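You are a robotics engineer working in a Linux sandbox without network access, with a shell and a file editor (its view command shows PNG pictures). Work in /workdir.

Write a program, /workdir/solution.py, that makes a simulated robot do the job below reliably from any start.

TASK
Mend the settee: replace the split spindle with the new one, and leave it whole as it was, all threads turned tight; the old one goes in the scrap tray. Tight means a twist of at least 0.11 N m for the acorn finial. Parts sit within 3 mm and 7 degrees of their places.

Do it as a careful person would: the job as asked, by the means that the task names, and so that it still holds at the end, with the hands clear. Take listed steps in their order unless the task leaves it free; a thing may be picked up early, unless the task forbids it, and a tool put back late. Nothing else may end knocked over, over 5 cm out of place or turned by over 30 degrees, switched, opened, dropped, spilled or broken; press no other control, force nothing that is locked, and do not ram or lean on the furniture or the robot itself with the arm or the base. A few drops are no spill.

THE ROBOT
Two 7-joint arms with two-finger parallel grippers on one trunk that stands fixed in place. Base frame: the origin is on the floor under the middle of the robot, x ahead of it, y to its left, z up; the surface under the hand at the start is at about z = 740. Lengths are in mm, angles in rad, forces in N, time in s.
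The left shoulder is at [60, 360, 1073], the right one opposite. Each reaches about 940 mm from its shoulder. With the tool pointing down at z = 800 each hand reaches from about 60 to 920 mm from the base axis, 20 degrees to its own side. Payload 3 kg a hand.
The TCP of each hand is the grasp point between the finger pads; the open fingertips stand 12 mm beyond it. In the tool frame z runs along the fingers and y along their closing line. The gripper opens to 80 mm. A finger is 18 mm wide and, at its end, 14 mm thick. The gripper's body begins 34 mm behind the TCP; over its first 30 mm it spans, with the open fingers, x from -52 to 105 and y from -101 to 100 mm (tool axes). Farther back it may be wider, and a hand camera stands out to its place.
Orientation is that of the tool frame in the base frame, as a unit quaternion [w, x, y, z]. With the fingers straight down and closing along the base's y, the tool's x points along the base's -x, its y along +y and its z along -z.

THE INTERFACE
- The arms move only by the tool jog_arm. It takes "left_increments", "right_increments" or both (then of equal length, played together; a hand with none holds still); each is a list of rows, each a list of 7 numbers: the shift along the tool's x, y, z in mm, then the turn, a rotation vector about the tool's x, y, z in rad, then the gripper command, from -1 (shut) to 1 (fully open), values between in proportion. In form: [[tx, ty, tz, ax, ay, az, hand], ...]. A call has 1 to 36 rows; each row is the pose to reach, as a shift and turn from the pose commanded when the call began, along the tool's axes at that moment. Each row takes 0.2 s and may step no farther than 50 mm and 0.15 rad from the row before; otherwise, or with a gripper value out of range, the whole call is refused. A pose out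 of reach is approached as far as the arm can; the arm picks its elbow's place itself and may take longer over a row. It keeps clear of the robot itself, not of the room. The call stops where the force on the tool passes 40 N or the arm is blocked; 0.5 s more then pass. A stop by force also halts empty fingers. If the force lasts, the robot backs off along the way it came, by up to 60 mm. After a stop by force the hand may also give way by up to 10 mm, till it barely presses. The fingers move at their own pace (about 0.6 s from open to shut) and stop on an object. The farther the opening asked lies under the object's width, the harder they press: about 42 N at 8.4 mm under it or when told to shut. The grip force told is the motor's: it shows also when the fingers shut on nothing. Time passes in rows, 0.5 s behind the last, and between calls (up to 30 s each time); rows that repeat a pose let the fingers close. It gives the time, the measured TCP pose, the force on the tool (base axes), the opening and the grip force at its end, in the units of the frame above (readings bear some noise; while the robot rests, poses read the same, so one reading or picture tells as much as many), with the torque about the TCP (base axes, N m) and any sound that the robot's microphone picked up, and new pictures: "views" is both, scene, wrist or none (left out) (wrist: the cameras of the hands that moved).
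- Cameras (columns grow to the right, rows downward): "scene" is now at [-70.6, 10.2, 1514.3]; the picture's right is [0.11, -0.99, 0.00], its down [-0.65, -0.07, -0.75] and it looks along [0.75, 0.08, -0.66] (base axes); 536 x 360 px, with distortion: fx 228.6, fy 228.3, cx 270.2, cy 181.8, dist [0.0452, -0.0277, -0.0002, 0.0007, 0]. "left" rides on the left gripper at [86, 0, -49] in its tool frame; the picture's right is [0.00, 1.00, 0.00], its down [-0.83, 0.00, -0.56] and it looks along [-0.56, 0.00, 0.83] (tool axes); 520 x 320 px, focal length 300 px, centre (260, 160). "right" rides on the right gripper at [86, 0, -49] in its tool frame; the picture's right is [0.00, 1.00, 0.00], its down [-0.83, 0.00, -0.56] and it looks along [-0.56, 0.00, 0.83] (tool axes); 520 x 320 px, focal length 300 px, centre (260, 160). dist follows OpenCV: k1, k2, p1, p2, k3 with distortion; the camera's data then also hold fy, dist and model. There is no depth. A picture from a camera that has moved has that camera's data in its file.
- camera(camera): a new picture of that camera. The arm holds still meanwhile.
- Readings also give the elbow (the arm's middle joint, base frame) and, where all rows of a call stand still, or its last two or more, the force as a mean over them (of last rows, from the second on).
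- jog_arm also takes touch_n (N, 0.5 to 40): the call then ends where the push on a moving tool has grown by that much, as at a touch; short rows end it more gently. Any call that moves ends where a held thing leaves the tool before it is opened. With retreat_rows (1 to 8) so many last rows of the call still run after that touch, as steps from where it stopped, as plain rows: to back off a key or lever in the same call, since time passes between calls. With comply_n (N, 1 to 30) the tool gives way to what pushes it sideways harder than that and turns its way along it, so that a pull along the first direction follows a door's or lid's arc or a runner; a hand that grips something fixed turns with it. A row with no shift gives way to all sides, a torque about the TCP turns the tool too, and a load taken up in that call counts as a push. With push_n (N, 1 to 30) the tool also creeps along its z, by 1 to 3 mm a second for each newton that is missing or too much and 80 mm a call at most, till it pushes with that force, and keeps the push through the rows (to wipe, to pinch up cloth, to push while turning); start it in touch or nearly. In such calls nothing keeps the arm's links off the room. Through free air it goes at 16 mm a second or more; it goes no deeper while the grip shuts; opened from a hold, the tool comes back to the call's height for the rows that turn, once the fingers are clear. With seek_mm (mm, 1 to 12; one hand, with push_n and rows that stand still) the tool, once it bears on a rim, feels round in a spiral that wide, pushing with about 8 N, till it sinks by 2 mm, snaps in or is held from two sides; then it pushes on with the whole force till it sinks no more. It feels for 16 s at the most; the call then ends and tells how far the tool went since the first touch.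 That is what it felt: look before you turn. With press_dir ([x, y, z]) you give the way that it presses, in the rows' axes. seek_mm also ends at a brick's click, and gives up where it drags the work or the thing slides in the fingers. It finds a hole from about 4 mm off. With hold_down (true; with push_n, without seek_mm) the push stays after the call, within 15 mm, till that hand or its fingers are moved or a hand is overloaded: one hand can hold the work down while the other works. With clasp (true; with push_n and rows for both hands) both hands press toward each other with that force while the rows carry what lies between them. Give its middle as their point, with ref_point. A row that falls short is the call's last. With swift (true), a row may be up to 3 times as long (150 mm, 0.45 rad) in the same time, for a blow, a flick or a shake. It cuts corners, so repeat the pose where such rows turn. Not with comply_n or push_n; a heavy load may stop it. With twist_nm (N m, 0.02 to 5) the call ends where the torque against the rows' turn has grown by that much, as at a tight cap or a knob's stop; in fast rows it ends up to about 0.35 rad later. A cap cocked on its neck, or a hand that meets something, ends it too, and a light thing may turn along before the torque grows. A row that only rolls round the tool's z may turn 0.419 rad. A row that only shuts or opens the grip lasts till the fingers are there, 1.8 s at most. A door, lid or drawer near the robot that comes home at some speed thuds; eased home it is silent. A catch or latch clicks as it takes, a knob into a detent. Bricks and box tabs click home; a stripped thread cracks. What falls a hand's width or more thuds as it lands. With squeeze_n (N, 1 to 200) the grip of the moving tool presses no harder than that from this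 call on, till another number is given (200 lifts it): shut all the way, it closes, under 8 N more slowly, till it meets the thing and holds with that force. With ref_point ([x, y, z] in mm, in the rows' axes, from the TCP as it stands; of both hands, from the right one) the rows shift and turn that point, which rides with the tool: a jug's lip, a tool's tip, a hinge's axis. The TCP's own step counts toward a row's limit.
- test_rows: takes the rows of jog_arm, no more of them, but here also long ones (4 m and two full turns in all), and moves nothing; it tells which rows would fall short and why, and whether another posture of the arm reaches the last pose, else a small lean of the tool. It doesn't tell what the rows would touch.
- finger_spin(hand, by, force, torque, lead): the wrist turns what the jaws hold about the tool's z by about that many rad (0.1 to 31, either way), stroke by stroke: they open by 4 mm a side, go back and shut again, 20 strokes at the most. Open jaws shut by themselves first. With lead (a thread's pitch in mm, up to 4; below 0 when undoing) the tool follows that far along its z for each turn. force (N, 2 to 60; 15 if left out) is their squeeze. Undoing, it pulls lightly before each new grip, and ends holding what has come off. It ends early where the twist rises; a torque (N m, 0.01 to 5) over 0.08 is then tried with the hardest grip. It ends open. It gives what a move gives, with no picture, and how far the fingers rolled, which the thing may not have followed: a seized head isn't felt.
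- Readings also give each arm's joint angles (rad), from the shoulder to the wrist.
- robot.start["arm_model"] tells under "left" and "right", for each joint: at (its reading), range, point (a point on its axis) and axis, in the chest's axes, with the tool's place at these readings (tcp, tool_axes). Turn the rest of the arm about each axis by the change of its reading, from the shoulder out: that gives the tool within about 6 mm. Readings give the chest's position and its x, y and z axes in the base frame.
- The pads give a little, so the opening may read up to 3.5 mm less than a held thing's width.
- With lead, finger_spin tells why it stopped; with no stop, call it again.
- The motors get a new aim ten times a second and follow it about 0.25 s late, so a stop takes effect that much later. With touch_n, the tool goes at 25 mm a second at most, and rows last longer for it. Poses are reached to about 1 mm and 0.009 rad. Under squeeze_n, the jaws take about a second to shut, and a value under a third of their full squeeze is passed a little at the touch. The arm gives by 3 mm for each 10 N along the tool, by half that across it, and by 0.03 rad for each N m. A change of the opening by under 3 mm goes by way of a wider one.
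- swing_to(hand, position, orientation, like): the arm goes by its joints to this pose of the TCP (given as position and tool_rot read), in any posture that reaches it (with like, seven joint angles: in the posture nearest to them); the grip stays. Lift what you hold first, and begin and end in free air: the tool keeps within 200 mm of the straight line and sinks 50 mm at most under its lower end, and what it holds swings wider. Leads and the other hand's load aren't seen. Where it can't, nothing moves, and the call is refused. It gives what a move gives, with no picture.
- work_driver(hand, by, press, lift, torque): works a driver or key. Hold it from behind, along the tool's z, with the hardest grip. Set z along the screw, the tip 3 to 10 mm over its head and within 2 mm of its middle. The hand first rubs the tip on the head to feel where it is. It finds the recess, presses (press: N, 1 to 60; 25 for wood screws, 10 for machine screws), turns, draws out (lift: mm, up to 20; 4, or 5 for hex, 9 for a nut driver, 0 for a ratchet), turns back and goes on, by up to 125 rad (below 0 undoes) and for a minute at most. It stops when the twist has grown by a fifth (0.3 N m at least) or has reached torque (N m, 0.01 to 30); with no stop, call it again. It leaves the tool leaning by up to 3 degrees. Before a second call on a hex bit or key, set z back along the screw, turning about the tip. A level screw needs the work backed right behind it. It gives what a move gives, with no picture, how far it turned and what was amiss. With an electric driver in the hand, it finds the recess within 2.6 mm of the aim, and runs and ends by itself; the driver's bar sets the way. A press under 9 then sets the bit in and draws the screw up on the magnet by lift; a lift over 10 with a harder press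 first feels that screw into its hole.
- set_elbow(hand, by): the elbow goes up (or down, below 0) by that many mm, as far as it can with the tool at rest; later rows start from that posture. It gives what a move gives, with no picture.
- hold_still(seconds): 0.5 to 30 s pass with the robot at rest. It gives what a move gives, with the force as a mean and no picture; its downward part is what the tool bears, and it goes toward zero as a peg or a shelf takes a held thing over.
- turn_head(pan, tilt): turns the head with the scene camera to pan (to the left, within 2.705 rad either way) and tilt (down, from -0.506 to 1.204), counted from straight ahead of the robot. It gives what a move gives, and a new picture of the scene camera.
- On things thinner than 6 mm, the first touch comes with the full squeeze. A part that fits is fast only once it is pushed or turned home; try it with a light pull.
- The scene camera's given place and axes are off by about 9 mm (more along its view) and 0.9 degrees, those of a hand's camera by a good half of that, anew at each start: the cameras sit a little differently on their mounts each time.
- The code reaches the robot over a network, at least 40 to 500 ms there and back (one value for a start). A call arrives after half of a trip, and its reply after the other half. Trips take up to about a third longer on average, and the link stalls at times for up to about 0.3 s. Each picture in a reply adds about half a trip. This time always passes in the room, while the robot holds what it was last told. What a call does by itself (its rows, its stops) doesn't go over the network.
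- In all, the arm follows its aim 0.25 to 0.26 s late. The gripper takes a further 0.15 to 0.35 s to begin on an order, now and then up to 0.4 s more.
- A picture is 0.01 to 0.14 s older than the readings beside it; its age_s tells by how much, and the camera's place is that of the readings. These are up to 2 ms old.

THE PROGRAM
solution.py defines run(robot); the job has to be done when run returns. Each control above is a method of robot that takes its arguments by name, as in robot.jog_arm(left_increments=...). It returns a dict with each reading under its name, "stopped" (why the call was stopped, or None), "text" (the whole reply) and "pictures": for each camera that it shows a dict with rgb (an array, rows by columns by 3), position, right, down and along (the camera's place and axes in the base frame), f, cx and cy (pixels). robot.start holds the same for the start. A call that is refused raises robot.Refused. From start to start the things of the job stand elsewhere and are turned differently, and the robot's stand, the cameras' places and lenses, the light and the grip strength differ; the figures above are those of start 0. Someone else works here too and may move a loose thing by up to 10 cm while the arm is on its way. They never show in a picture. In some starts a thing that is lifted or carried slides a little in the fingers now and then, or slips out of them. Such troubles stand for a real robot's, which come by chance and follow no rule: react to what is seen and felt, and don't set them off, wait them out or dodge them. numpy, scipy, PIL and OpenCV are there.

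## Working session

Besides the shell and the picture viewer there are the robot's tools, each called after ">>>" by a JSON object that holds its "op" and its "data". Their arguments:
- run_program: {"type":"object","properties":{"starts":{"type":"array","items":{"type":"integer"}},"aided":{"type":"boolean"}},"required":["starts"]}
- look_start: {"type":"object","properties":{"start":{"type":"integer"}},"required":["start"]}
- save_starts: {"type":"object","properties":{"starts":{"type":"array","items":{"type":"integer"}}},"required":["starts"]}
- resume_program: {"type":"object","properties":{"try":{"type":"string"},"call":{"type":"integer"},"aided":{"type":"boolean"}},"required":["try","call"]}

Start 0 reads:
time: 0.0
left_position: [528.6, 282.5, 1195.4]
left_tool_rot: [0.0, 0.0, 1.0, 0.0]
left_wrist_force: [-0.1, -0.2, -0.2]
left_ft_torque: [-0.01, 0.03, -0.01]
left_opening: 79.9
left_finger_force: 0.1
left_joint angles: [0.077, -0.274, 0.077, 2.047, 0.021, 1.367, 0.147]
left_elbow: [52.9, 353.1, 1398.2]
right_position: [623.2, -197.3, 1214.6]
right_tool_rot: [0.0, 0.0, 1.0, 0.0]
right_wrist_force: [0.5, -0.3, 0.0]
right_ft_torque: [0.0, 0.02, 0.0]
right_opening: 79.9
right_finger_force: 0.1
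right_joint angles: [0.192, 0.08, 0.094, 1.6, -0.007, 1.461, 0.286]
right_elbow: [162.2, -332.8, 1380.2]
chest position: [-0.0, -0.0, 1073.2]
chest axes: [[1.0, 0.0004, 0.0], [-0.0004, 1.0, 0.0], [0.0, 0.0, 1.0]]
head pan, tilt: [0.11, 0.717]
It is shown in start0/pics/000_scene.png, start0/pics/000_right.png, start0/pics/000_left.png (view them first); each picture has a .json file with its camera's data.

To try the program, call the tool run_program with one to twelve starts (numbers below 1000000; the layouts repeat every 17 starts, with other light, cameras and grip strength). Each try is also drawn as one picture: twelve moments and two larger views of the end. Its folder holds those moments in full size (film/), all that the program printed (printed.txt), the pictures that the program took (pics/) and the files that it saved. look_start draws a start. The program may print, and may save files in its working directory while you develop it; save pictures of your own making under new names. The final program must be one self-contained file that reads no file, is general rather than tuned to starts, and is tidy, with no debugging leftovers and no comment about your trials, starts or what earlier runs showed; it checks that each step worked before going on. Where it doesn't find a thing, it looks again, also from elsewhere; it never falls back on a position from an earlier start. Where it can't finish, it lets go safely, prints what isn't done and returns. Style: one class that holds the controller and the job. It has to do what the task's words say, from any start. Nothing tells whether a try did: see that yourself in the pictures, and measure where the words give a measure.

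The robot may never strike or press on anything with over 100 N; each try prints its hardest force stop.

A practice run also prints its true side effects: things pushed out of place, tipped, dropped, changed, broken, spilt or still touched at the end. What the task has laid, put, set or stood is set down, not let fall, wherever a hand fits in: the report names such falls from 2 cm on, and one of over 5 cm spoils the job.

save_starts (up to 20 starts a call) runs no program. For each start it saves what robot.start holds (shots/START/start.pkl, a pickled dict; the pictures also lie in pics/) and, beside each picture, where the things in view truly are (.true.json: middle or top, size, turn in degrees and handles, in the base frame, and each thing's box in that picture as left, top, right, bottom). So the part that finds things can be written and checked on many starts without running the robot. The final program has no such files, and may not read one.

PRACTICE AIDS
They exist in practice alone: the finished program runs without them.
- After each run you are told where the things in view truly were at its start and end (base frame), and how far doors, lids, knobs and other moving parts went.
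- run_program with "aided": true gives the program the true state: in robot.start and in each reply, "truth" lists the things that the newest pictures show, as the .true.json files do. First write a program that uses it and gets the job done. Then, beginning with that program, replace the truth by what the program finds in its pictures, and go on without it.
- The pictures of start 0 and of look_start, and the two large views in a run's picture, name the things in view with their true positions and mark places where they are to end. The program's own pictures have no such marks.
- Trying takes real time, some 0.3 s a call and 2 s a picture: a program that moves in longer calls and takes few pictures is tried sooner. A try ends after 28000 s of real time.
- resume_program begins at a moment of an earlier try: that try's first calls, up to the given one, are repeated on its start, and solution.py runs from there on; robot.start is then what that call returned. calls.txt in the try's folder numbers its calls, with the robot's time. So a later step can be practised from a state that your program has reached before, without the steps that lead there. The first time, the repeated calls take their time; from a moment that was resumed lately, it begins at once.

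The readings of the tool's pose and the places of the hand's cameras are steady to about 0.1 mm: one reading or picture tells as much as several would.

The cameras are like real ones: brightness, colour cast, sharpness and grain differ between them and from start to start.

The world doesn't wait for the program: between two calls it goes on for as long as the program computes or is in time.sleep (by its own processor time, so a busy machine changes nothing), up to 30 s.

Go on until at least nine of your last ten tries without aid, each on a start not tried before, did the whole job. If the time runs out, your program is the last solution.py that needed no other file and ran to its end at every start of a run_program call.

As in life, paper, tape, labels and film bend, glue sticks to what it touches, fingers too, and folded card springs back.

```bash
cd /workdir; ls -laR . | head -50; cat start0/pics/*.json; nproc; free -g; python3 -c "import cv2, scipy, numpy; print(cv2.__version__, scipy.__version__, numpy.__version__)"; python3 --version
```

```text
.:
total 16
drwxr-xr-x  4 agent agent 4096 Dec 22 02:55 .
drwxr-xr-x 22 root  root  4096 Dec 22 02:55 ..
drwxr-xr-x  2 agent agent 4096 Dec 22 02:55 pics
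drwxr-xr-x  3 agent agent 4096 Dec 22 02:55 start0

./pics:
total 8
drwxr-xr-x 2 agent agent 4096 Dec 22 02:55 .
drwxr-xr-x 4 agent agent 4096 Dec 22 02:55 ..

./start0:
total 12
drwxr-xr-x 3 agent agent 4096 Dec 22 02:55 .
drwxr-xr-x 4 agent agent 4096 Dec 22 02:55 ..
drwxr-xr-x 2 agent agent 4096 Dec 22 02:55 pics

./start0/pics:
total 716
drwxr-xr-x 2 agent agent   4096 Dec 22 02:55 .
drwxr-xr-x 3 agent agent   4096 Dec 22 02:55 ..
-rw-r--r-- 1 agent agent    194 Jan  1  1970 000_left.json
-rw-r--r-- 1 agent agent 251374 Jan  1  1970 000_left.png
-rw-r--r-- 1 agent agent    194 Jan  1  1970 000_right.json
-rw-r--r-- 1 agent agent 195703 Jan  1  1970 000_right.png
-rw-r--r-- 1 agent agent    273 Jan  1  1970 000_scene.json
-rw-r--r-- 1 agent agent 260491 Jan  1  1970 000_scene.png
{"position": [443.2, 283.0, 1243.4], "right": [-0.0005, 1.0, -0.0001], "down": [0.8263, 0.0005, 0.5631], "along": [0.5631, 0.0003, -0.8263], "f": 299.8, "cx": 260.0, "cy": 160.0, "age_s": 0.034}{"position": [537.1, -197.4, 1263.2], "right": [-0.0009, 1.0, 0.0001], "down": [0.8264, 0.0007, 0.5632], "along": [0.5632, 0.0005, -0.8264], "f": 299.8, "cx": 260.0, "cy": 160.0, "age_s": 0.048}{"position": [-70.6, 10.2, 1514.3], "right": [0.1096, -0.994, 0.0], "down": [-0.6536, -0.0721, -0.7534], "along": [0.7489, 0.0826, -0.6575], "f": 228.6, "cx": 270.2, "cy": 181.8, "fy": 228.3, "dist": [0.0452, -0.0277, -0.0002, 0.0007, 0], "model": "radial", "age_s": 0.028}2
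               total        used        free      shared  buff/cache   available
Mem:               3           0           3           0           0           3
Swap:              0           0           0
4.12.0 1.16.1 2.3.5
Python 3.13.15
```

View /workdir/start0/pics/000_scene.png

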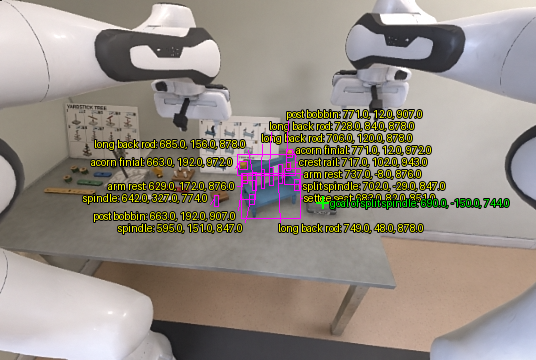

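View /workdir/start0/pics/000_right.png

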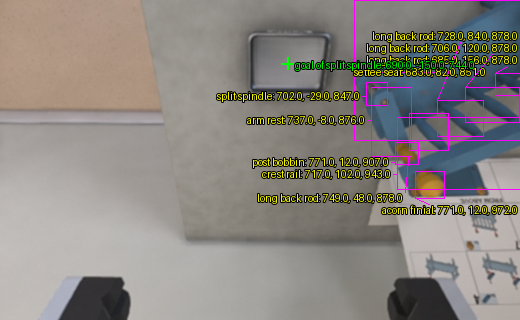

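View /workdir/start0/pics/000_left.png

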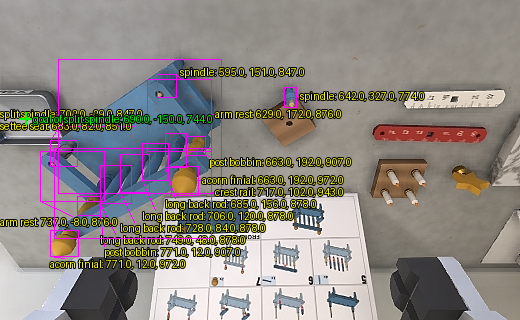

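>>> {"op": "save_starts", "data": {"starts": [0,1,2,3,4,5,6,7,8,9,10,11,12,13,14,15,16]}}

```text
shots/0: start.pkl, pics/000_scene.true.json, pics/000_right.true.json, pics/000_left.true.json
shots/1: start.pkl, pics/000_scene.true.json, pics/000_right.true.json, pics/000_left.true.json
shots/2: start.pkl, pics/000_scene.true.json, pics/000_right.true.json, pics/000_left.true.json
shots/3: start.pkl, pics/000_scene.true.json, pics/000_right.true.json, pics/000_left.true.json
shots/4: start.pkl, pics/000_scene.true.json, pics/000_right.true.json, pics/000_left.true.json
shots/5: start.pkl, pics/000_scene.true.json, pics/000_right.true.json, pics/000_left.true.json
shots/6: start.pkl, pics/000_scene.true.json, pics/000_right.true.json, pics/000_left.true.json
shots/7: start.pkl, pics/000_scene.true.json, pics/000_right.true.json, pics/000_left.true.json
shots/8: start.pkl, pics/000_scene.true.json, pics/000_right.true.json, pics/000_left.true.json
shots/9: start.pkl, pics/000_scene.true.json, pics/000_right.true.json, pics/000_left.true.json
shots/10: start.pkl, pics/000_scene.true.json, pics/000_right.true.json, pics/000_left.true.json
shots/11: start.pkl, pics/000_scene.true.json, pics/000_right.true.json, pics/000_left.true.json
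shots/12: start.pkl, pics/000_scene.true.json, pics/000_right.true.json, pics/000_left.true.json
shots/13: start.pkl, pics/000_scene.true.json, pics/000_right.true.json, pics/000_left.true.json
shots/14: start.pkl, pics/000_scene.true.json, pics/000_right.true.json, pics/000_left.true.json
shots/15: start.pkl, pics/000_scene.true.json, pics/000_right.true.json, pics/000_left.true.json
shots/16: start.pkl, pics/000_scene.true.json, pics/000_right.true.json, pics/000_left.true.json
```

```bash
cd /workdir; ls -R shots/0; cat shots/0/pics/000_scene.true.json; echo; python3 -c "
import pickle
s=pickle.load(open('shots/0/start.pkl','rb'))
for k,v in s.items():
    if k=='pictures':
        for c,p in v.items():
            print(c,{a:(b if a!='rgb' else b.shape) for a,b in p.items()})
    else: print(k,':',v)
"
```

```text
shots/0:
pics
start.pkl

shots/0/pics:
000_left.json
000_left.png
000_left.true.json
000_right.json
000_right.png
000_right.true.json
000_scene.json
000_scene.png
000_scene.true.json
{"time_s": 0.0, "things": [{"name": "settee seat", "centre": [683.0, 82.0, 851.0], "size": [244.0, 112.0, 222.0], "yaw": -59.0, "tilt": 0, "foot_top_z": [740.0, 962.0], "box": [241, 173, 300, 218]}, {"name": "long back rod", "centre": [685.0, 156.0, 878.0], "size": [16.0, 16.0, 130.0], "yaw": -59.0, "tilt": 0, "foot_top_z": [813.0, 943.0], "box": [252, 172, 256, 190]}, {"name": "long back rod", "centre": [706.0, 120.0, 878.0], "size": [16.0, 16.0, 130.0], "yaw": -59.0, "tilt": 0, "foot_top_z": [813.0, 943.0], "box": [261, 169, 264, 188]}, {"name": "long back rod", "centre": [728.0, 84.0, 878.0], "size": [16.0, 16.0, 130.0], "yaw": -59.0, "tilt": 0, "foot_top_z": [813.0, 943.0], "box": [269, 167, 273, 185]}, {"name": "long back rod", "centre": [749.0, 48.0, 878.0], "size": [16.0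, 16.0, 130.0], "yaw": -59.0, "tilt": 0, "foot_top_z": [813.0, 943.0], "box": [278, 164, 282, 183]}, {"name": "spindle", "centre": [595.0, 151.0, 847.0], "size": [19.0, 19.0, 68.0], "yaw": -59.0, "tilt": 0, "foot_top_z": [813.0, 881.0], "box": [249, 194, 254, 204]}, {"name": "spindle", "centre": [642.0, 327.0, 774.0], "size": [19.0, 19.0, 68.0], "yaw": 174.0, "tilt": 0, "foot_top_z": [740.0, 808.0], "box": [214, 195, 218, 206]}, {"name": "arm rest", "centre": [629.0, 172.0, 876.0], "size": [26.0, 112.0, 12.0], "yaw": -59.0, "tilt": 0, "foot_top_z": [870.0, 882.0], "box": [241, 180, 255, 199]}, {"name": "post bobbin", "centre": [663.0, 192.0, 907.0], "size": [19.0, 18.0, 50.0], "yaw": -59.0, "tilt": 0, "foot_top_z": [882.0, 932.0], "box": [242, 173, 247, 183]}, {"name": "arm rest", "centre": [737.0, -8.0, 876.0], "size": [26.0, 112.0, 12.0], "yaw": -59.0, "tilt": 0, "foot_top_z": [870.0, 882.0], "box": [284, 168, 300, 184]}, {"name": "post bobbin", "centre": [771.0, 12.0, 907.0], "size": [19.0, 18.0, 50.0], "yaw": -59.0, "tilt": 0, "foot_top_z": [882.0, 932.0], "box": [286, 162, 290, 170]}, {"name": "crest rail", "centre": [717.0, 102.0, 943.0], "size": [254.0, 22.0, 22.0], "yaw": -59.0, "tilt": 0, "foot_top_z": [932.0, 954.0], "box": [237, 154, 295, 175]}, {"name": "acorn finial", "centre": [663.0, 192.0, 972.0], "size": [28.0, 28.0, 35.0], "yaw": -59.0, "tilt": 0, "foot_top_z": [954.0, 989.0], "box": [239, 161, 247, 169]}, {"name": "acorn finial", "centre": [771.0, 12.0, 972.0], "size": [28.0, 28.0, 35.0], "yaw": -59.0, "tilt": 0, "foot_top_z": [954.0, 989.0], "box": [286, 149, 292, 157]}, {"name": "split spindle", "centre": [702.0, -29.0, 847.0], "size": [19.0, 19.0, 68.0], "yaw": -59.0, "tilt": 0, "foot_top_z": [813.0, 881.0], "box": [294, 179, 299, 190]}, {"name": "doll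 scrap tray", "top": [690.0, -150.0, 744.0], "size": [124.0, 94.0], "yaw": -90.0}]}
stopped : None
text : time: 0.0
left_position: [528.6, 282.5, 1195.4]
left_tool_rot: [0.0, 0.0, 1.0, 0.0]
left_wrist_force: [-0.1, -0.2, -0.2]
left_ft_torque: [-0.01, 0.03, -0.01]
left_opening: 79.9
left_finger_force: 0.1
left_joint angles: [0.077, -0.274, 0.077, 2.047, 0.021, 1.367, 0.147]
left_elbow: [52.9, 353.1, 1398.2]
right_position: [623.2, -197.3, 1214.6]
right_tool_rot: [0.0, 0.0, 1.0, 0.0]
right_wrist_force: [0.5, -0.3, 0.0]
right_ft_torque: [0.0, 0.02, 0.0]
right_opening: 79.9
right_finger_force: 0.1
right_joint angles: [0.192, 0.08, 0.094, 1.6, -0.007, 1.461, 0.286]
right_elbow: [162.2, -332.8, 1380.2]
chest position: [-0.0, -0.0, 1073.2]
chest axes: [[1.0, 0.0004, 0.0], [-0.0004, 1.0, 0.0], [0.0, 0.0, 1.0]]
head pan, tilt: [0.11, 0.717]
time : 0.0
left_position : [528.6, 282.5, 1195.4]
left_tool_rot : [0.0, 0.0, 1.0, 0.0]
left_wrist_force : [-0.1, -0.2, -0.2]
left_ft_torque : [-0.01, 0.03, -0.01]
left_opening : 79.9
left_finger_force : 0.1
left_joint angles : [0.077, -0.274, 0.077, 2.047, 0.021, 1.367, 0.147]
left_elbow : [52.9, 353.1, 1398.2]
right_position : [623.2, -197.3, 1214.6]
right_tool_rot : [0.0, 0.0, 1.0, 0.0]
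right_wrist_force : [0.5, -0.3, 0.0]
right_ft_torque : [0.0, 0.02, 0.0]
right_opening : 79.9
right_finger_force : 0.1
right_joint angles : [0.192, 0.08, 0.094, 1.6, -0.007, 1.461, 0.286]
right_elbow : [162.2, -332.8, 1380.2]
chest position : [-0.0, -0.0, 1073.2]
chest axes : [[1.0, 0.0004, 0.0], [-0.0004, 1.0, 0.0], [0.0, 0.0, 1.0]]
head pan, tilt : [0.11, 0.717]
scene {'position': array([ -70.6,   10.2, 1514.3]), 'right': array([ 0.1096, -0.994 ,  0.    ]), 'down': array([-0.6536, -0.0721, -0.7534]), 'along': array([ 0.7489,  0.0826, -0.6575]), 'f': 228.6, 'cx': 270.2, 'cy': 181.8, 'fy': 228.3, 'dist': array([ 0.0452, -0.0277, -0.0002,  0.0007,  0.    ]), 'model': 'radial', 'age_s': 0.028, 'rgb': (360, 536, 3)}
right {'position': array([ 537.1, -197.4, 1263.2]), 'right': array([-9.e-04,  1.e+00,  1.e-04]), 'down': array([8.264e-01, 7.000e-04, 5.632e-01]), 'along': array([ 5.632e-01,  5.000e-04, -8.264e-01]), 'f': 299.8, 'cx': 260.0, 'cy': 160.0, 'age_s': 0.048, 'rgb': (320, 520, 3)}
left {'position': array([ 443.2,  283. , 1243.4]), 'right': array([-5.e-04,  1.e+00, -1.e-04]), 'down': array([8.263e-01, 5.000e-04, 5.631e-01]), 'along': array([ 5.631e-01,  3.000e-04, -8.263e-01]), 'f': 299.8, 'cx': 260.0, 'cy': 160.0, 'age_s': 0.034, 'rgb': (320, 520, 3)}
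arm_model : {'left': {'at': [0.07679, -0.27314, 0.07679, 2.04727, 0.02112, 1.36677, 0.14678], 'range': [[-2.86234, 2.86234], [-1.72788, 1.72788], [-2.86234, 2.86234], [0.10472, 3.03687], [-2.86234, 2.86234], [-0.57596, 3.12414], [-3.64774, 2.07694]], 'point': [[60.0, 360.0, 0.0], [60.0, 360.0, 0.0], [-25.0, 366.5, 304.3], [53.5, 354.2, 326.5], [441.8, 295.1, 329.4], [441.8, 295.1, 329.4], [528.8, 282.3, 222.4]], 'axis': [[0.0, 0.0, -1.0], [0.0768, 0.997, 0.0], [0.269, -0.0207, -0.9629], [0.1502, 0.9884, 0.0207], [-0.9688, 0.1429, 0.2027], [0.1459, 0.9893, -0.0001], [0.0, 0.0001, 1.0]], 'slides': [False, False, False, False, False, False, False], 'tcp': [528.8, 282.3, 122.4], 'tool_axes': [[-1.0, -0.0003, 0.0], [-0.0003, 1.0, -0.0001], [0.0, -0.0001, -1.0]]}, 'right': {'at': [0.19129, 0.07994, 0.09442, 1.60047, -0.0075, 1.46154, 0.28571], 'range': [[-2.86234, 2.86234], [-1.72788, 1.72788], [-2.86234, 2.86234], [0.10472, 3.03687], [-2.86234, 2.86234], [-0.57596, 3.12414], [-3.64774, 2.07694]], 'point': [[60.0, -360.0, 0.0], [60.0, -360.0, 0.0], [84.8, -355.2, 315.0], [163.7, -332.0, 308.4], [538.6, -222.3, 348.6], [538.6, -222.3, 348.6], [623.1, -197.5, 241.6]], 'axis': [[0.0, 0.0, 1.0], [-0.19, 0.9818, 0.0], [0.0783, 0.0152, 0.9968], [-0.2815, 0.9595, 0.0075], [0.9536, 0.2806, -0.1089], [-0.2823, 0.9593, 0.0], [0.0001, 0.0, -1.0]], 'slides': [False, False, False, False, False, False, False], 'tcp': [623.1, -197.5, 141.6], 'tool_axes': [[-1.0, -0.0004, -0.0001], [-0.0004, 1.0, 0.0], [0.0001, 0.0, -1.0]]}}
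```

```bash
cd /workdir; mkdir -p v; python3 -c "
import pickle, cv2, numpy as np
def L(i): return pickle.load(open(f'shots/{i}/start.pkl','rb'))
s=L(0)
cv2.imwrite('v/a.png',cv2.resize(s['pictures']['left']['rgb'][:,:,::-1],None,fx=3,fy=3,interpolation=cv2.INTER_CUBIC))
cv2.imwrite('v/b.png',cv2.resize(s['pictures']['scene']['rgb'][80:260,130:400,::-1],None,fx=6,fy=6,interpolation=cv2.INTER_CUBIC))
ims=[L(i)['pictures']['scene']['rgb'][:,:,::-1] for i in range(17)]+[np.zeros((360,536,3),np.uint8)]
for k in range(2):
    g=np.vstack([np.hstack(ims[9*k+r*3:9*k+r*3+3]) for r in range(3)])
    cv2.imwrite(f'v/sc{k}.png',g)
"
```

```text
(no output)
```

View /workdir/v/a.png

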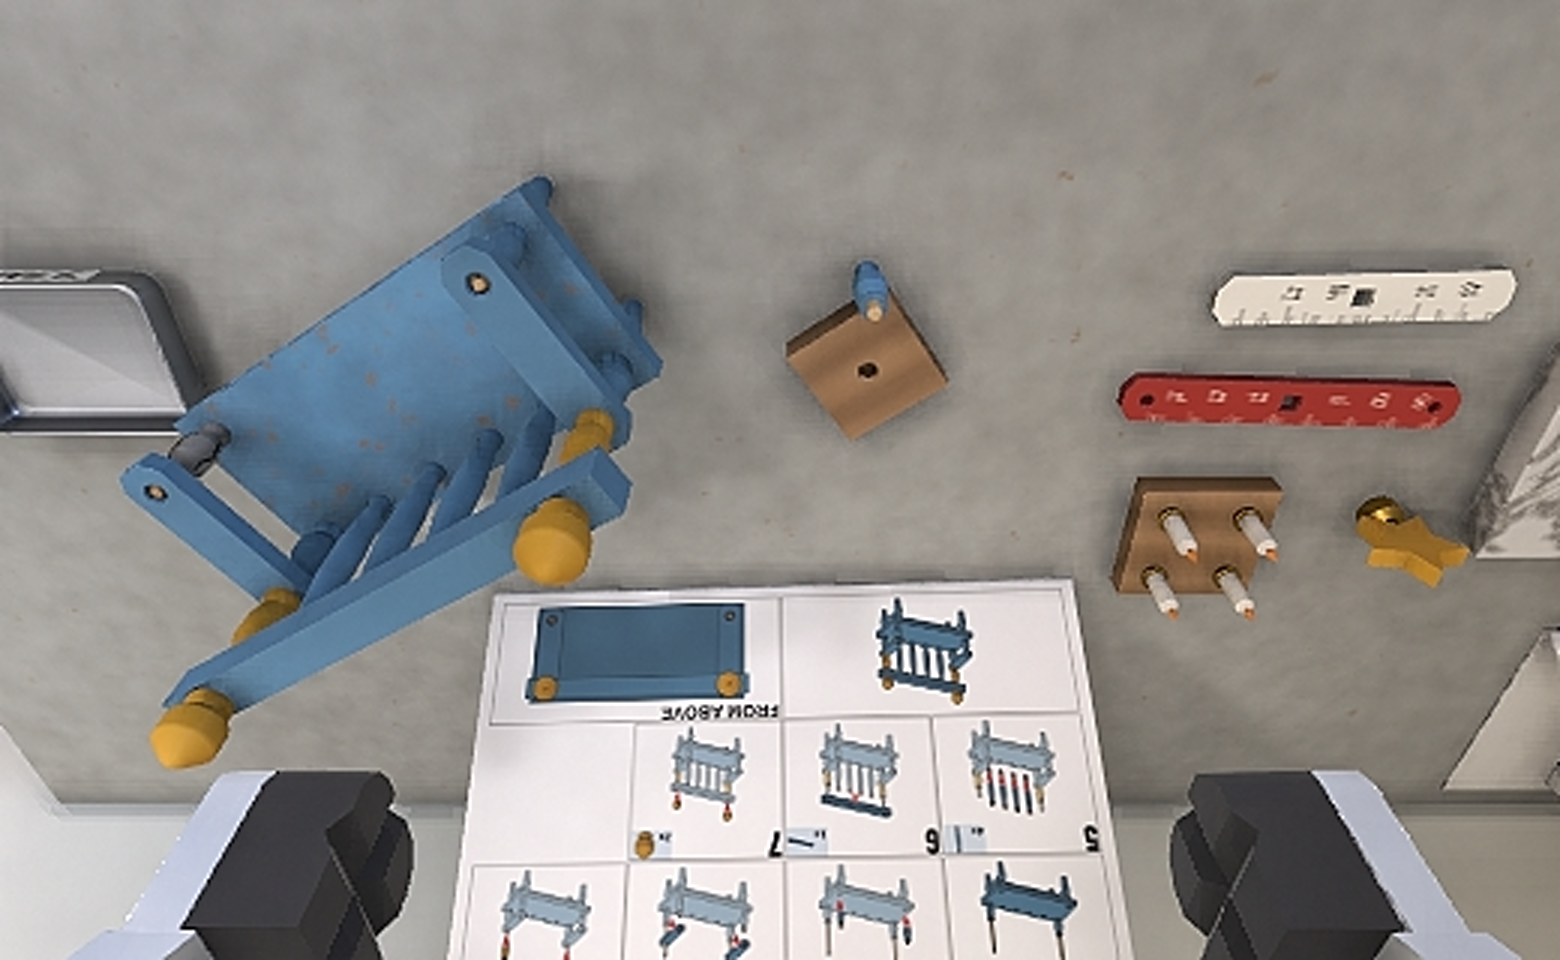

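View /workdir/v/b.png

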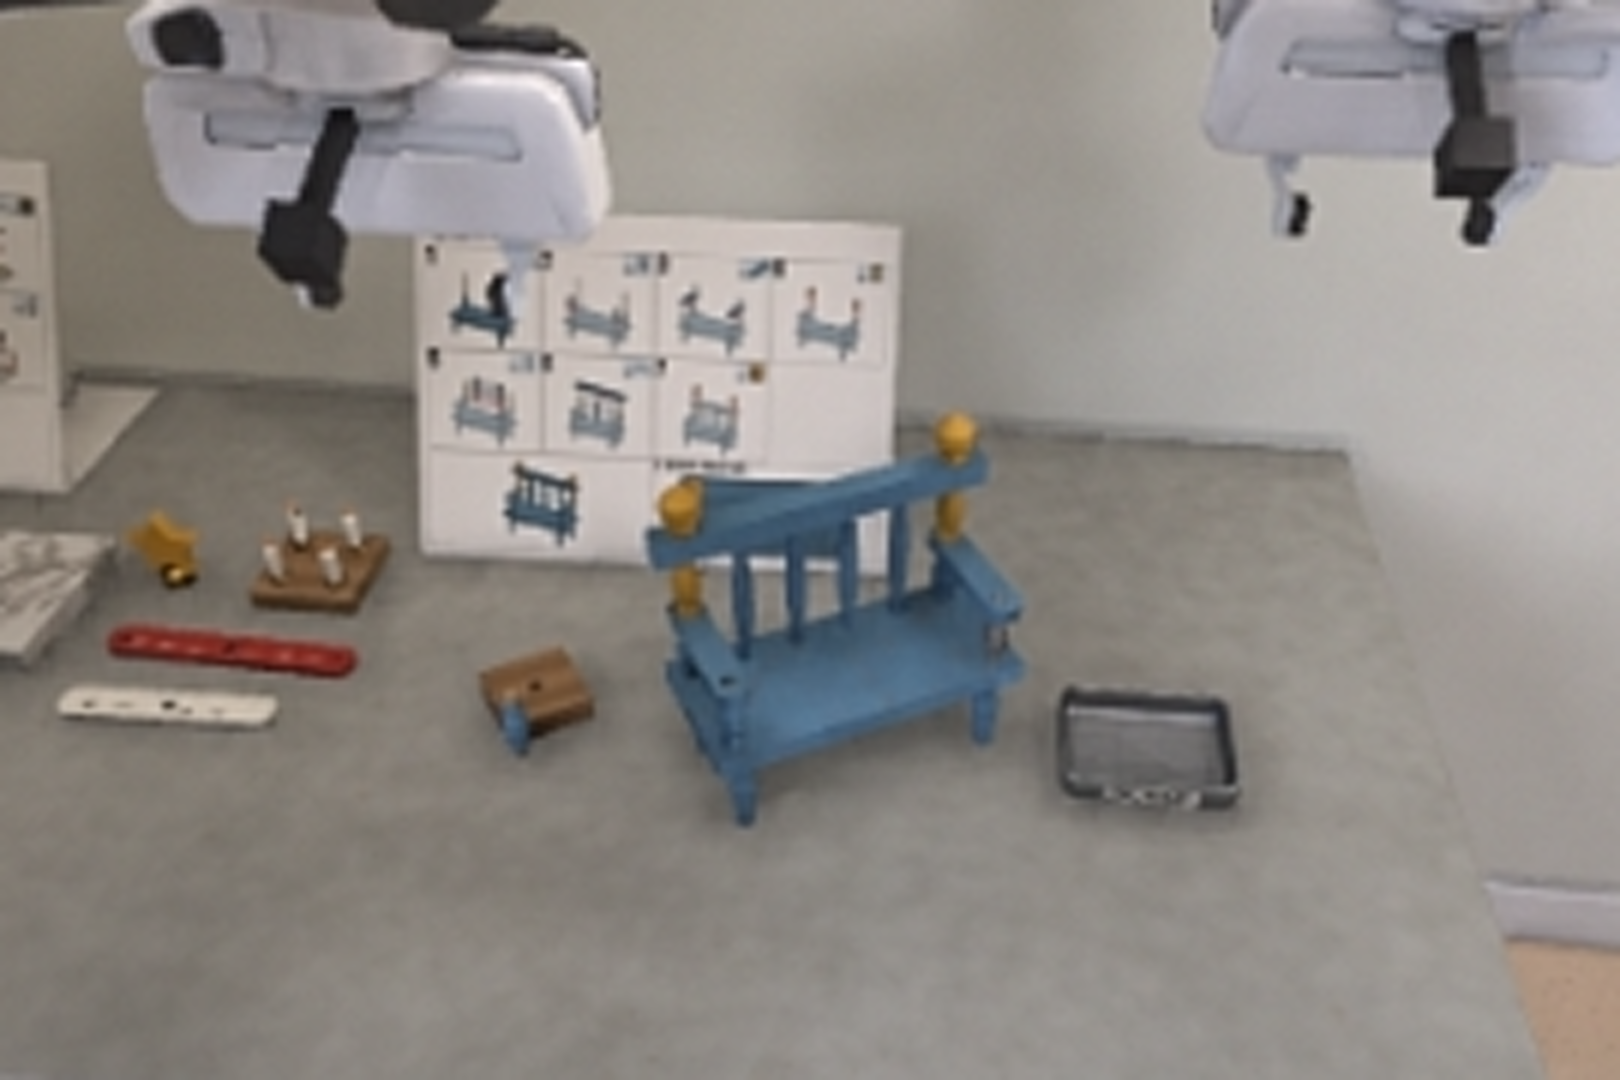

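View /workdir/v/sc0.png

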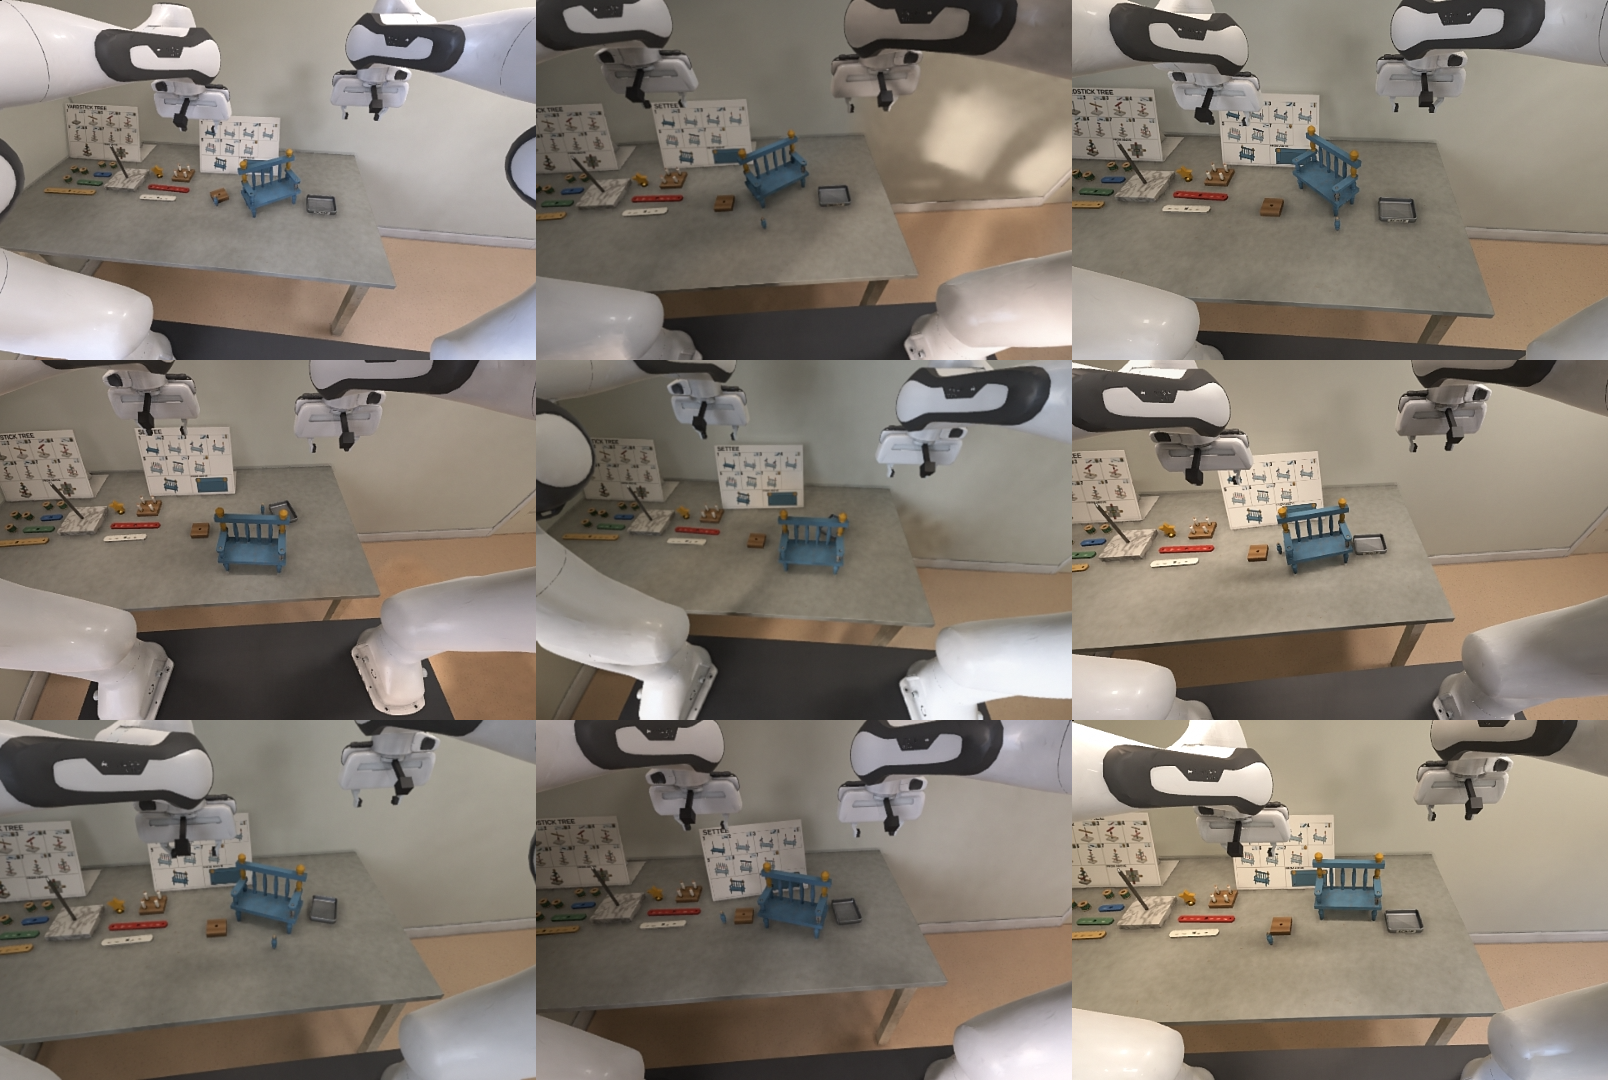

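View /workdir/v/sc1.png

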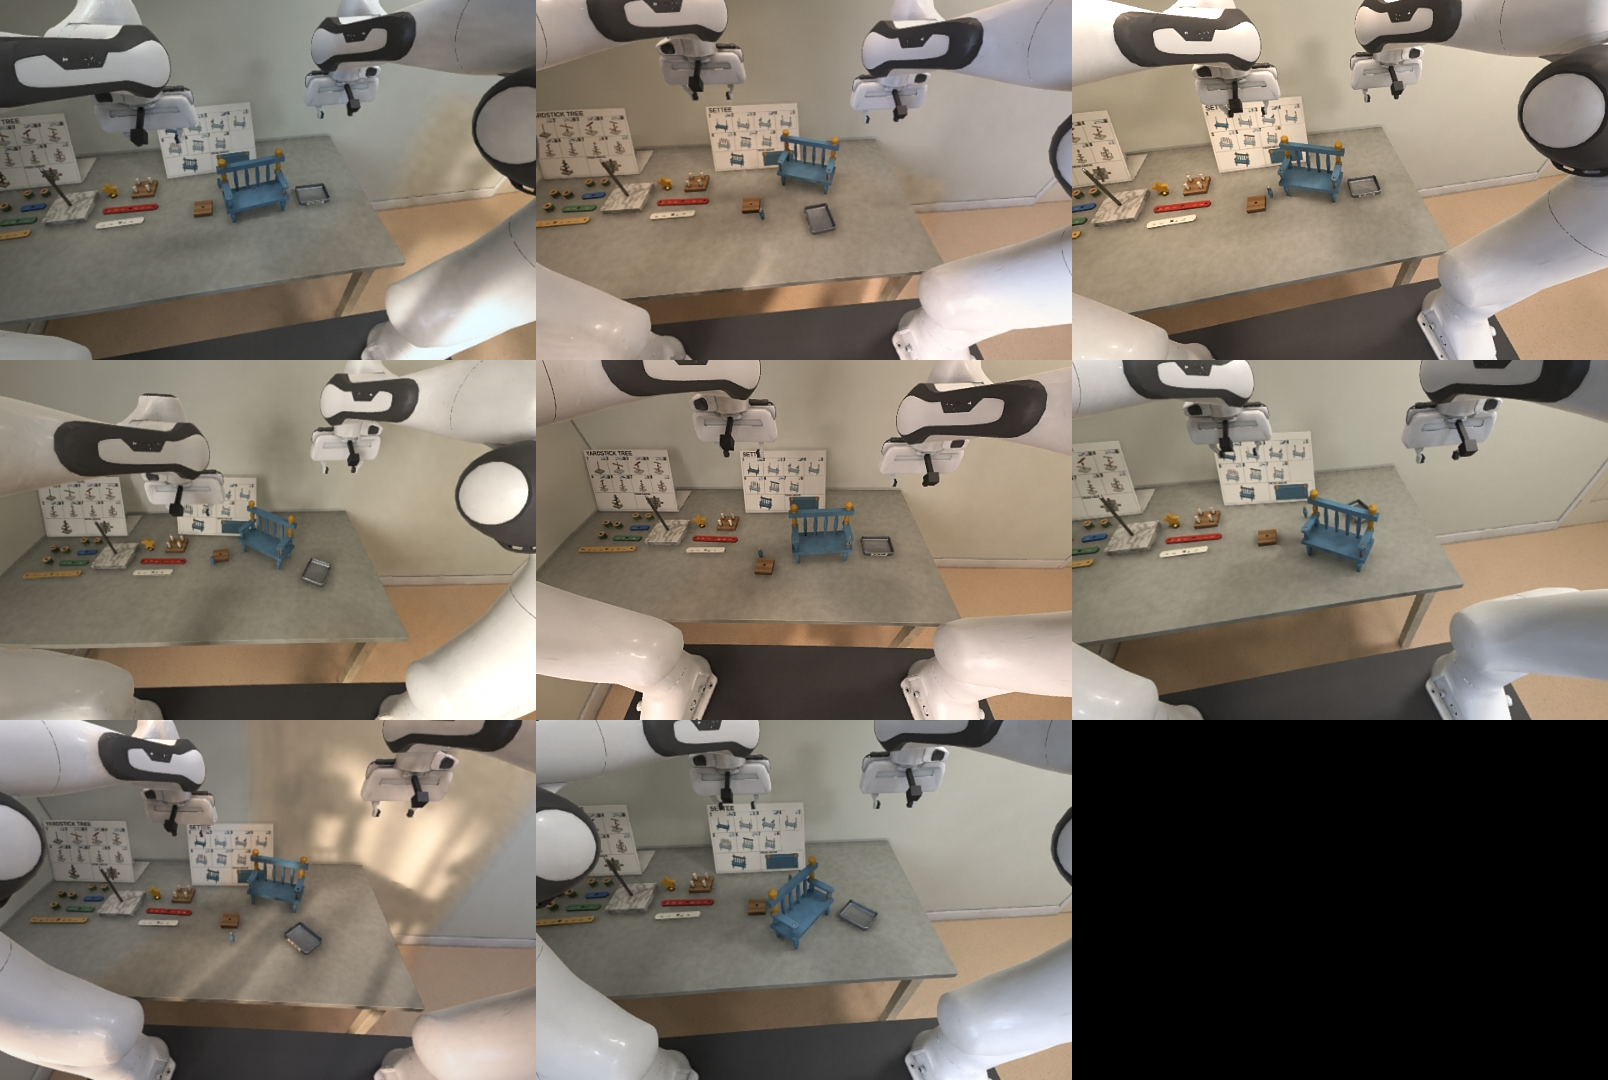

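```bash
cd /workdir; python3 -c "
import json,pickle,numpy as np
for i in range(17):
    T={}
    th=[]
    for c in ['scene','left','right']:
        for t in json.load(open(f'shots/{i}/pics/000_{c}.true.json'))['things']:
            k=(t['name'],tuple(t.get('centre',t.get('top'))))
            if k not in T: T[k]=t
    th=list(T.values())
    s=[t for t in th if t['name']=='settee seat'][0]
    a=np.radians(s['yaw']); R=np.array([[np.cos(a),np.sin(a)],[-np.sin(a),np.cos(a)]])
    st=pickle.load(open(f'shots/{i}/start.pkl','rb'))
    print(i,'seat',s['centre'],s['yaw'],s['foot_top_z'], 'L',st['left_position'],'R',st['right_position'],st['chest position'])
    for t in th:
        c=np.array(t.get('centre',t.get('top')))
        l=R@(c[:2]-np.array(s['centre'][:2]))
        if i==0 or t['name'] in('split spindle','doll scrap tray') or (t['name']=='spindle' and c[2]<s['foot_top_z'][0]+50) or t['name'] not in ('settee seat','long back rod','spindle','arm rest','post bobbin','crest rail','acorn finial'):
            print('    ',t['name'],c,np.round(l,1),t['size'],t['yaw'],t.get('tilt'))
"
```

```text
0 seat [683.0, 82.0, 851.0] -59.0 [740.0, 962.0] L [528.6, 282.5, 1195.4] R [623.2, -197.3, 1214.6] [-0.0, -0.0, 1073.2]
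     settee seat [683.  82. 851.] [0. 0.] [244.0, 112.0, 222.0] -59.0 0
     long back rod [685. 156. 878.] [-62.4  39.8] [16.0, 16.0, 130.0] -59.0 0
     long back rod [706. 120. 878.] [-20.7  39.3] [16.0, 16.0, 130.0] -59.0 0
     long back rod [728.  84. 878.] [21.5 39.6] [16.0, 16.0, 130.0] -59.0 0
     long back rod [749.  48. 878.] [63.1 39.1] [16.0, 16.0, 130.0] -59.0 0
     spindle [595. 151. 847.] [-104.5  -39.9] [19.0, 19.0, 68.0] -59.0 0
     spindle [642. 327. 774.] [-231.1   91. ] [19.0, 19.0, 68.0] 174.0 0
     arm rest [629. 172. 876.] [-1.05e+02  1.00e-01] [26.0, 112.0, 12.0] -59.0 0
     post bobbin [663. 192. 907.] [-104.6   39.5] [19.0, 18.0, 50.0] -59.0 0
     arm rest [737.  -8. 876.] [ 1.05e+02 -1.00e-01] [26.0, 112.0, 12.0] -59.0 0
     post bobbin [771.  12. 907.] [105.3  39.4] [19.0, 18.0, 50.0] -59.0 0
     crest rail [717. 102. 943.] [ 0.4 39.4] [254.0, 22.0, 22.0] -59.0 0
     acorn finial [663. 192. 972.] [-104.6   39.5] [28.0, 28.0, 35.0] -59.0 0
     acorn finial [771.  12. 972.] [105.3  39.4] [28.0, 28.0, 35.0] -59.0 0
     split spindle [702. -29. 847.] [104.9 -40.9] [19.0, 19.0, 68.0] -59.0 0
     doll scrap tray [ 690. -150.  744.] [ 202.5 -113.5] [124.0, 94.0] -90.0 None
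1 seat [646.0, 84.0, 851.0] -58.0 [740.0, 962.0] L [548.9, 340.2, 1207.5] R [494.7, -196.4, 1204.6] [0.0, 0.0, 1072.9]
     spindle [453. 132. 774.] [-143.  -138.2] [19.0, 19.0, 68.0] -48.0 0
     split spindle [668. -26. 847.] [104.9 -39.6] [19.0, 19.0, 68.0] -58.0 0
     doll scrap tray [ 590. -150.  744.] [ 168.8 -171.5] [124.0, 94.0] -90.0 None
2 seat [661.0, 116.0, 851.0] -132.0 [740.0, 962.0] L [537.1, 340.8, 1135.2] R [572.7, -136.8, 1166.3] [0.1, -0.0, 1072.9]
     spindle [497.  59. 774.] [152.1 -83.7] [19.0, 19.0, 68.0] -150.0 0
     split spindle [561.  64. 847.] [105.6 -39.5] [19.0, 19.0, 68.0] -132.0 0
     doll scrap tray [ 590. -150.  744.] [245.2 125.2] [124.0, 94.0] -90.0 None
3 seat [412.0, 24.0, 851.0] -96.0 [740.0, 962.0] L [551.8, 237.0, 1197.8] R [476.2, -202.8, 1180.0] [0.0, 0.0, 1073.1]
     spindle [675. -21. 774.] [ 17.3 266.3] [19.0, 19.0, 68.0] -170.0 0
     split spindle [361. -76. 847.] [104.8 -40.3] [19.0, 19.0, 68.0] -96.0 0
     doll scrap tray [ 667. -115.  744.] [111.6 268.1] [124.0, 94.0] 16.0 None
4 seat [477.0, 6.0, 851.0] -90.0 [740.0, 962.0] L [603.9, 304.5, 1202.2] R [510.3, -259.1, 1153.5] [0.0, 0.2, 1073.0]
     spindle [687.  78. 774.] [-72. 210.] [19.0, 19.0, 68.0] 32.0 0
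     split spindle [436. -99. 847.] [105. -41.] [19.0, 19.0, 68.0] -90.0 0
     doll scrap tray [693. -96. 744.] [102. 216.] [124.0, 94.0] -31.0 None
5 seat [586.0, 14.0, 851.0] -80.0 [740.0, 962.0] L [520.5, 254.2, 1152.5] R [532.5, -298.1, 1220.2] [0.0, -0.0, 1073.0]
     spindle [626. 168. 774.] [-144.7   66.1] [19.0, 19.0, 68.0] 12.0 0
     split spindle [565. -97. 847.] [105.7 -40. ] [19.0, 19.0, 68.0] -80.0 0
     doll scrap tray [ 640. -200.  744.] [220.1  16. ] [124.0, 94.0] -90.0 None
6 seat [665.0, -85.0, 851.0] -115.0 [740.0, 962.0] L [475.7, 95.6, 1172.9] R [543.5, -341.8, 1240.8] [0.0, 0.2, 1073.1]
     spindle [520. -95. 774.] [  70.3 -127.2] [19.0, 19.0, 68.0] -162.0 0
     split spindle [ 585. -164.  847.] [105.4 -39.1] [19.0, 19.0, 68.0] -115.0 0
     doll scrap tray [ 682. -310.  744.] [196.7 110.5] [124.0, 94.0] 162.0 None
7 seat [629.0, 5.0, 851.0] -109.0 [740.0, 962.0] L [579.5, 219.6, 1193.8] R [538.9, -216.3, 1178.5] [0.0, 0.1, 1073.1]
     spindle [654. 279. 774.] [-267.2  -65.6] [19.0, 19.0, 68.0] -23.0 0
     split spindle [557. -81. 847.] [104.8 -40.1] [19.0, 19.0, 68.0] -109.0 0
     doll scrap tray [ 674. -208.  744.] [186.7 111.9] [124.0, 94.0] 4.0 None
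8 seat [658.0, -44.0, 851.0] -93.0 [740.0, 962.0] L [494.5, 206.4, 1133.1] R [549.8, -290.9, 1194.4] [0.0, 0.1, 1073.1]
     spindle [505. 232. 774.] [-267.6 -167.2] [19.0, 19.0, 68.0] 131.0 0
     split spindle [ 612. -147.  847.] [105.3 -40.5] [19.0, 19.0, 68.0] -93.0 0
     doll scrap tray [ 590. -250.  744.] [209.3 -57.1] [124.0, 94.0] -90.0 None
9 seat [609.0, -57.0, 851.0] -81.0 [740.0, 962.0] L [481.9, 178.4, 1176.8] R [580.2, -310.1, 1157.2] [-0.0, -0.1, 1072.9]
     spindle [749.  88. 774.] [-121.3  161. ] [19.0, 19.0, 68.0] -46.0 0
     split spindle [ 585. -167.  847.] [104.9 -40.9] [19.0, 19.0, 68.0] -81.0 0
     doll scrap tray [ 640. -300.  744.] [244.9  -7.4] [124.0, 94.0] -90.0 None
10 seat [705.0, -91.0, 851.0] -111.0 [740.0, 962.0] L [582.4, 192.5, 1224.5] R [530.3, -294.4, 1162.9] [0.0, 0.0, 1072.9]
     spindle [508. 105. 774.] [-112.4 -254.2] [19.0, 19.0, 68.0] -165.0 0
     split spindle [ 630. -175.  847.] [105.3 -39.9] [19.0, 19.0, 68.0] -111.0 0
     doll scrap tray [ 485. -122.  744.] [ 107.8 -194.3] [124.0, 94.0] -171.0 None
11 seat [617.0, -30.0, 851.0] -111.0 [740.0, 962.0] L [575.6, 128.9, 1160.7] R [568.3, -270.4, 1173.8] [-0.1, 0.2, 1072.9]
     spindle [612. 146. 774.] [-162.5  -67.7] [19.0, 19.0, 68.0] -168.0 0
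     split spindle [ 541. -113.  847.] [104.7 -41.2] [19.0, 19.0, 68.0] -111.0 0
     doll scrap tray [ 590. -250.  744.] [215.1  53.6] [124.0, 94.0] -90.0 None
12 seat [717.0, 12.0, 851.0] -126.0 [740.0, 962.0] L [486.1, 218.9, 1144.7] R [640.5, -238.1, 1199.9] [-0.0, 0.1, 1072.9]
     spindle [654. 256. 774.] [-160.4 -194.4] [19.0, 19.0, 68.0] 155.0 0
     split spindle [623. -50. 847.] [105.4 -39.6] [19.0, 19.0, 68.0] -126.0 0
     doll scrap tray [ 588. -211.  744.] [256.2  26.7] [124.0, 94.0] -28.0 None
13 seat [550.0, -47.0, 851.0] -85.0 [740.0, 962.0] L [516.6, 187.7, 1216.3] R [491.7, -288.8, 1140.0] [0.1, 0.0, 1073.0]
     spindle [522. 210. 774.] [-258.5   -5.5] [19.0, 19.0, 68.0] -139.0 0
     split spindle [ 519. -155.  847.] [104.9 -40.3] [19.0, 19.0, 68.0] -85.0 0
     doll scrap tray [ 590. -300.  744.] [255.5  17.8] [124.0, 94.0] -90.0 None
14 seat [551.0, -113.0, 851.0] -122.0 [740.0, 962.0] L [635.9, 153.6, 1140.8] R [456.5, -352.7, 1180.2] [-0.1, 0.1, 1073.0]
     spindle [786.  -8. 774.] [-213.6  143.6] [19.0, 19.0, 68.0] -153.0 0
     split spindle [ 461. -181.  847.] [105.4 -40.3] [19.0, 19.0, 68.0] -122.0 0
     doll scrap tray [ 774. -243.  744.] [ -7.9 258. ] [124.0, 94.0] -155.0 None
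15 seat [718.0, 9.0, 851.0] -104.0 [740.0, 962.0] L [602.5, 293.8, 1151.0] R [576.6, -311.9, 1234.7] [0.1, -0.0, 1073.0]
     spindle [474. 177. 774.] [-104.  -277.4] [19.0, 19.0, 68.0] -61.0 0
     split spindle [654. -83. 847.] [104.8 -39.8] [19.0, 19.0, 68.0] -104.0 0
     doll scrap tray [ 499. -106.  744.] [ 164.6 -184.7] [124.0, 94.0] -137.0 None
16 seat [531.0, -29.0, 851.0] -40.0 [740.0, 962.0] L [629.4, 152.7, 1183.0] R [575.8, -279.7, 1200.0] [0.0, 0.1, 1073.1]
     spindle [765.  14. 774.] [151.6 183.4] [19.0, 19.0, 68.0] -116.0 0
     split spindle [ 585. -128.  847.] [105.  -41.1] [19.0, 19.0, 68.0] -40.0 0
     doll scrap tray [ 559. -247.  744.] [ 161.6 -149. ] [124.0, 94.0] 49.0 None
```

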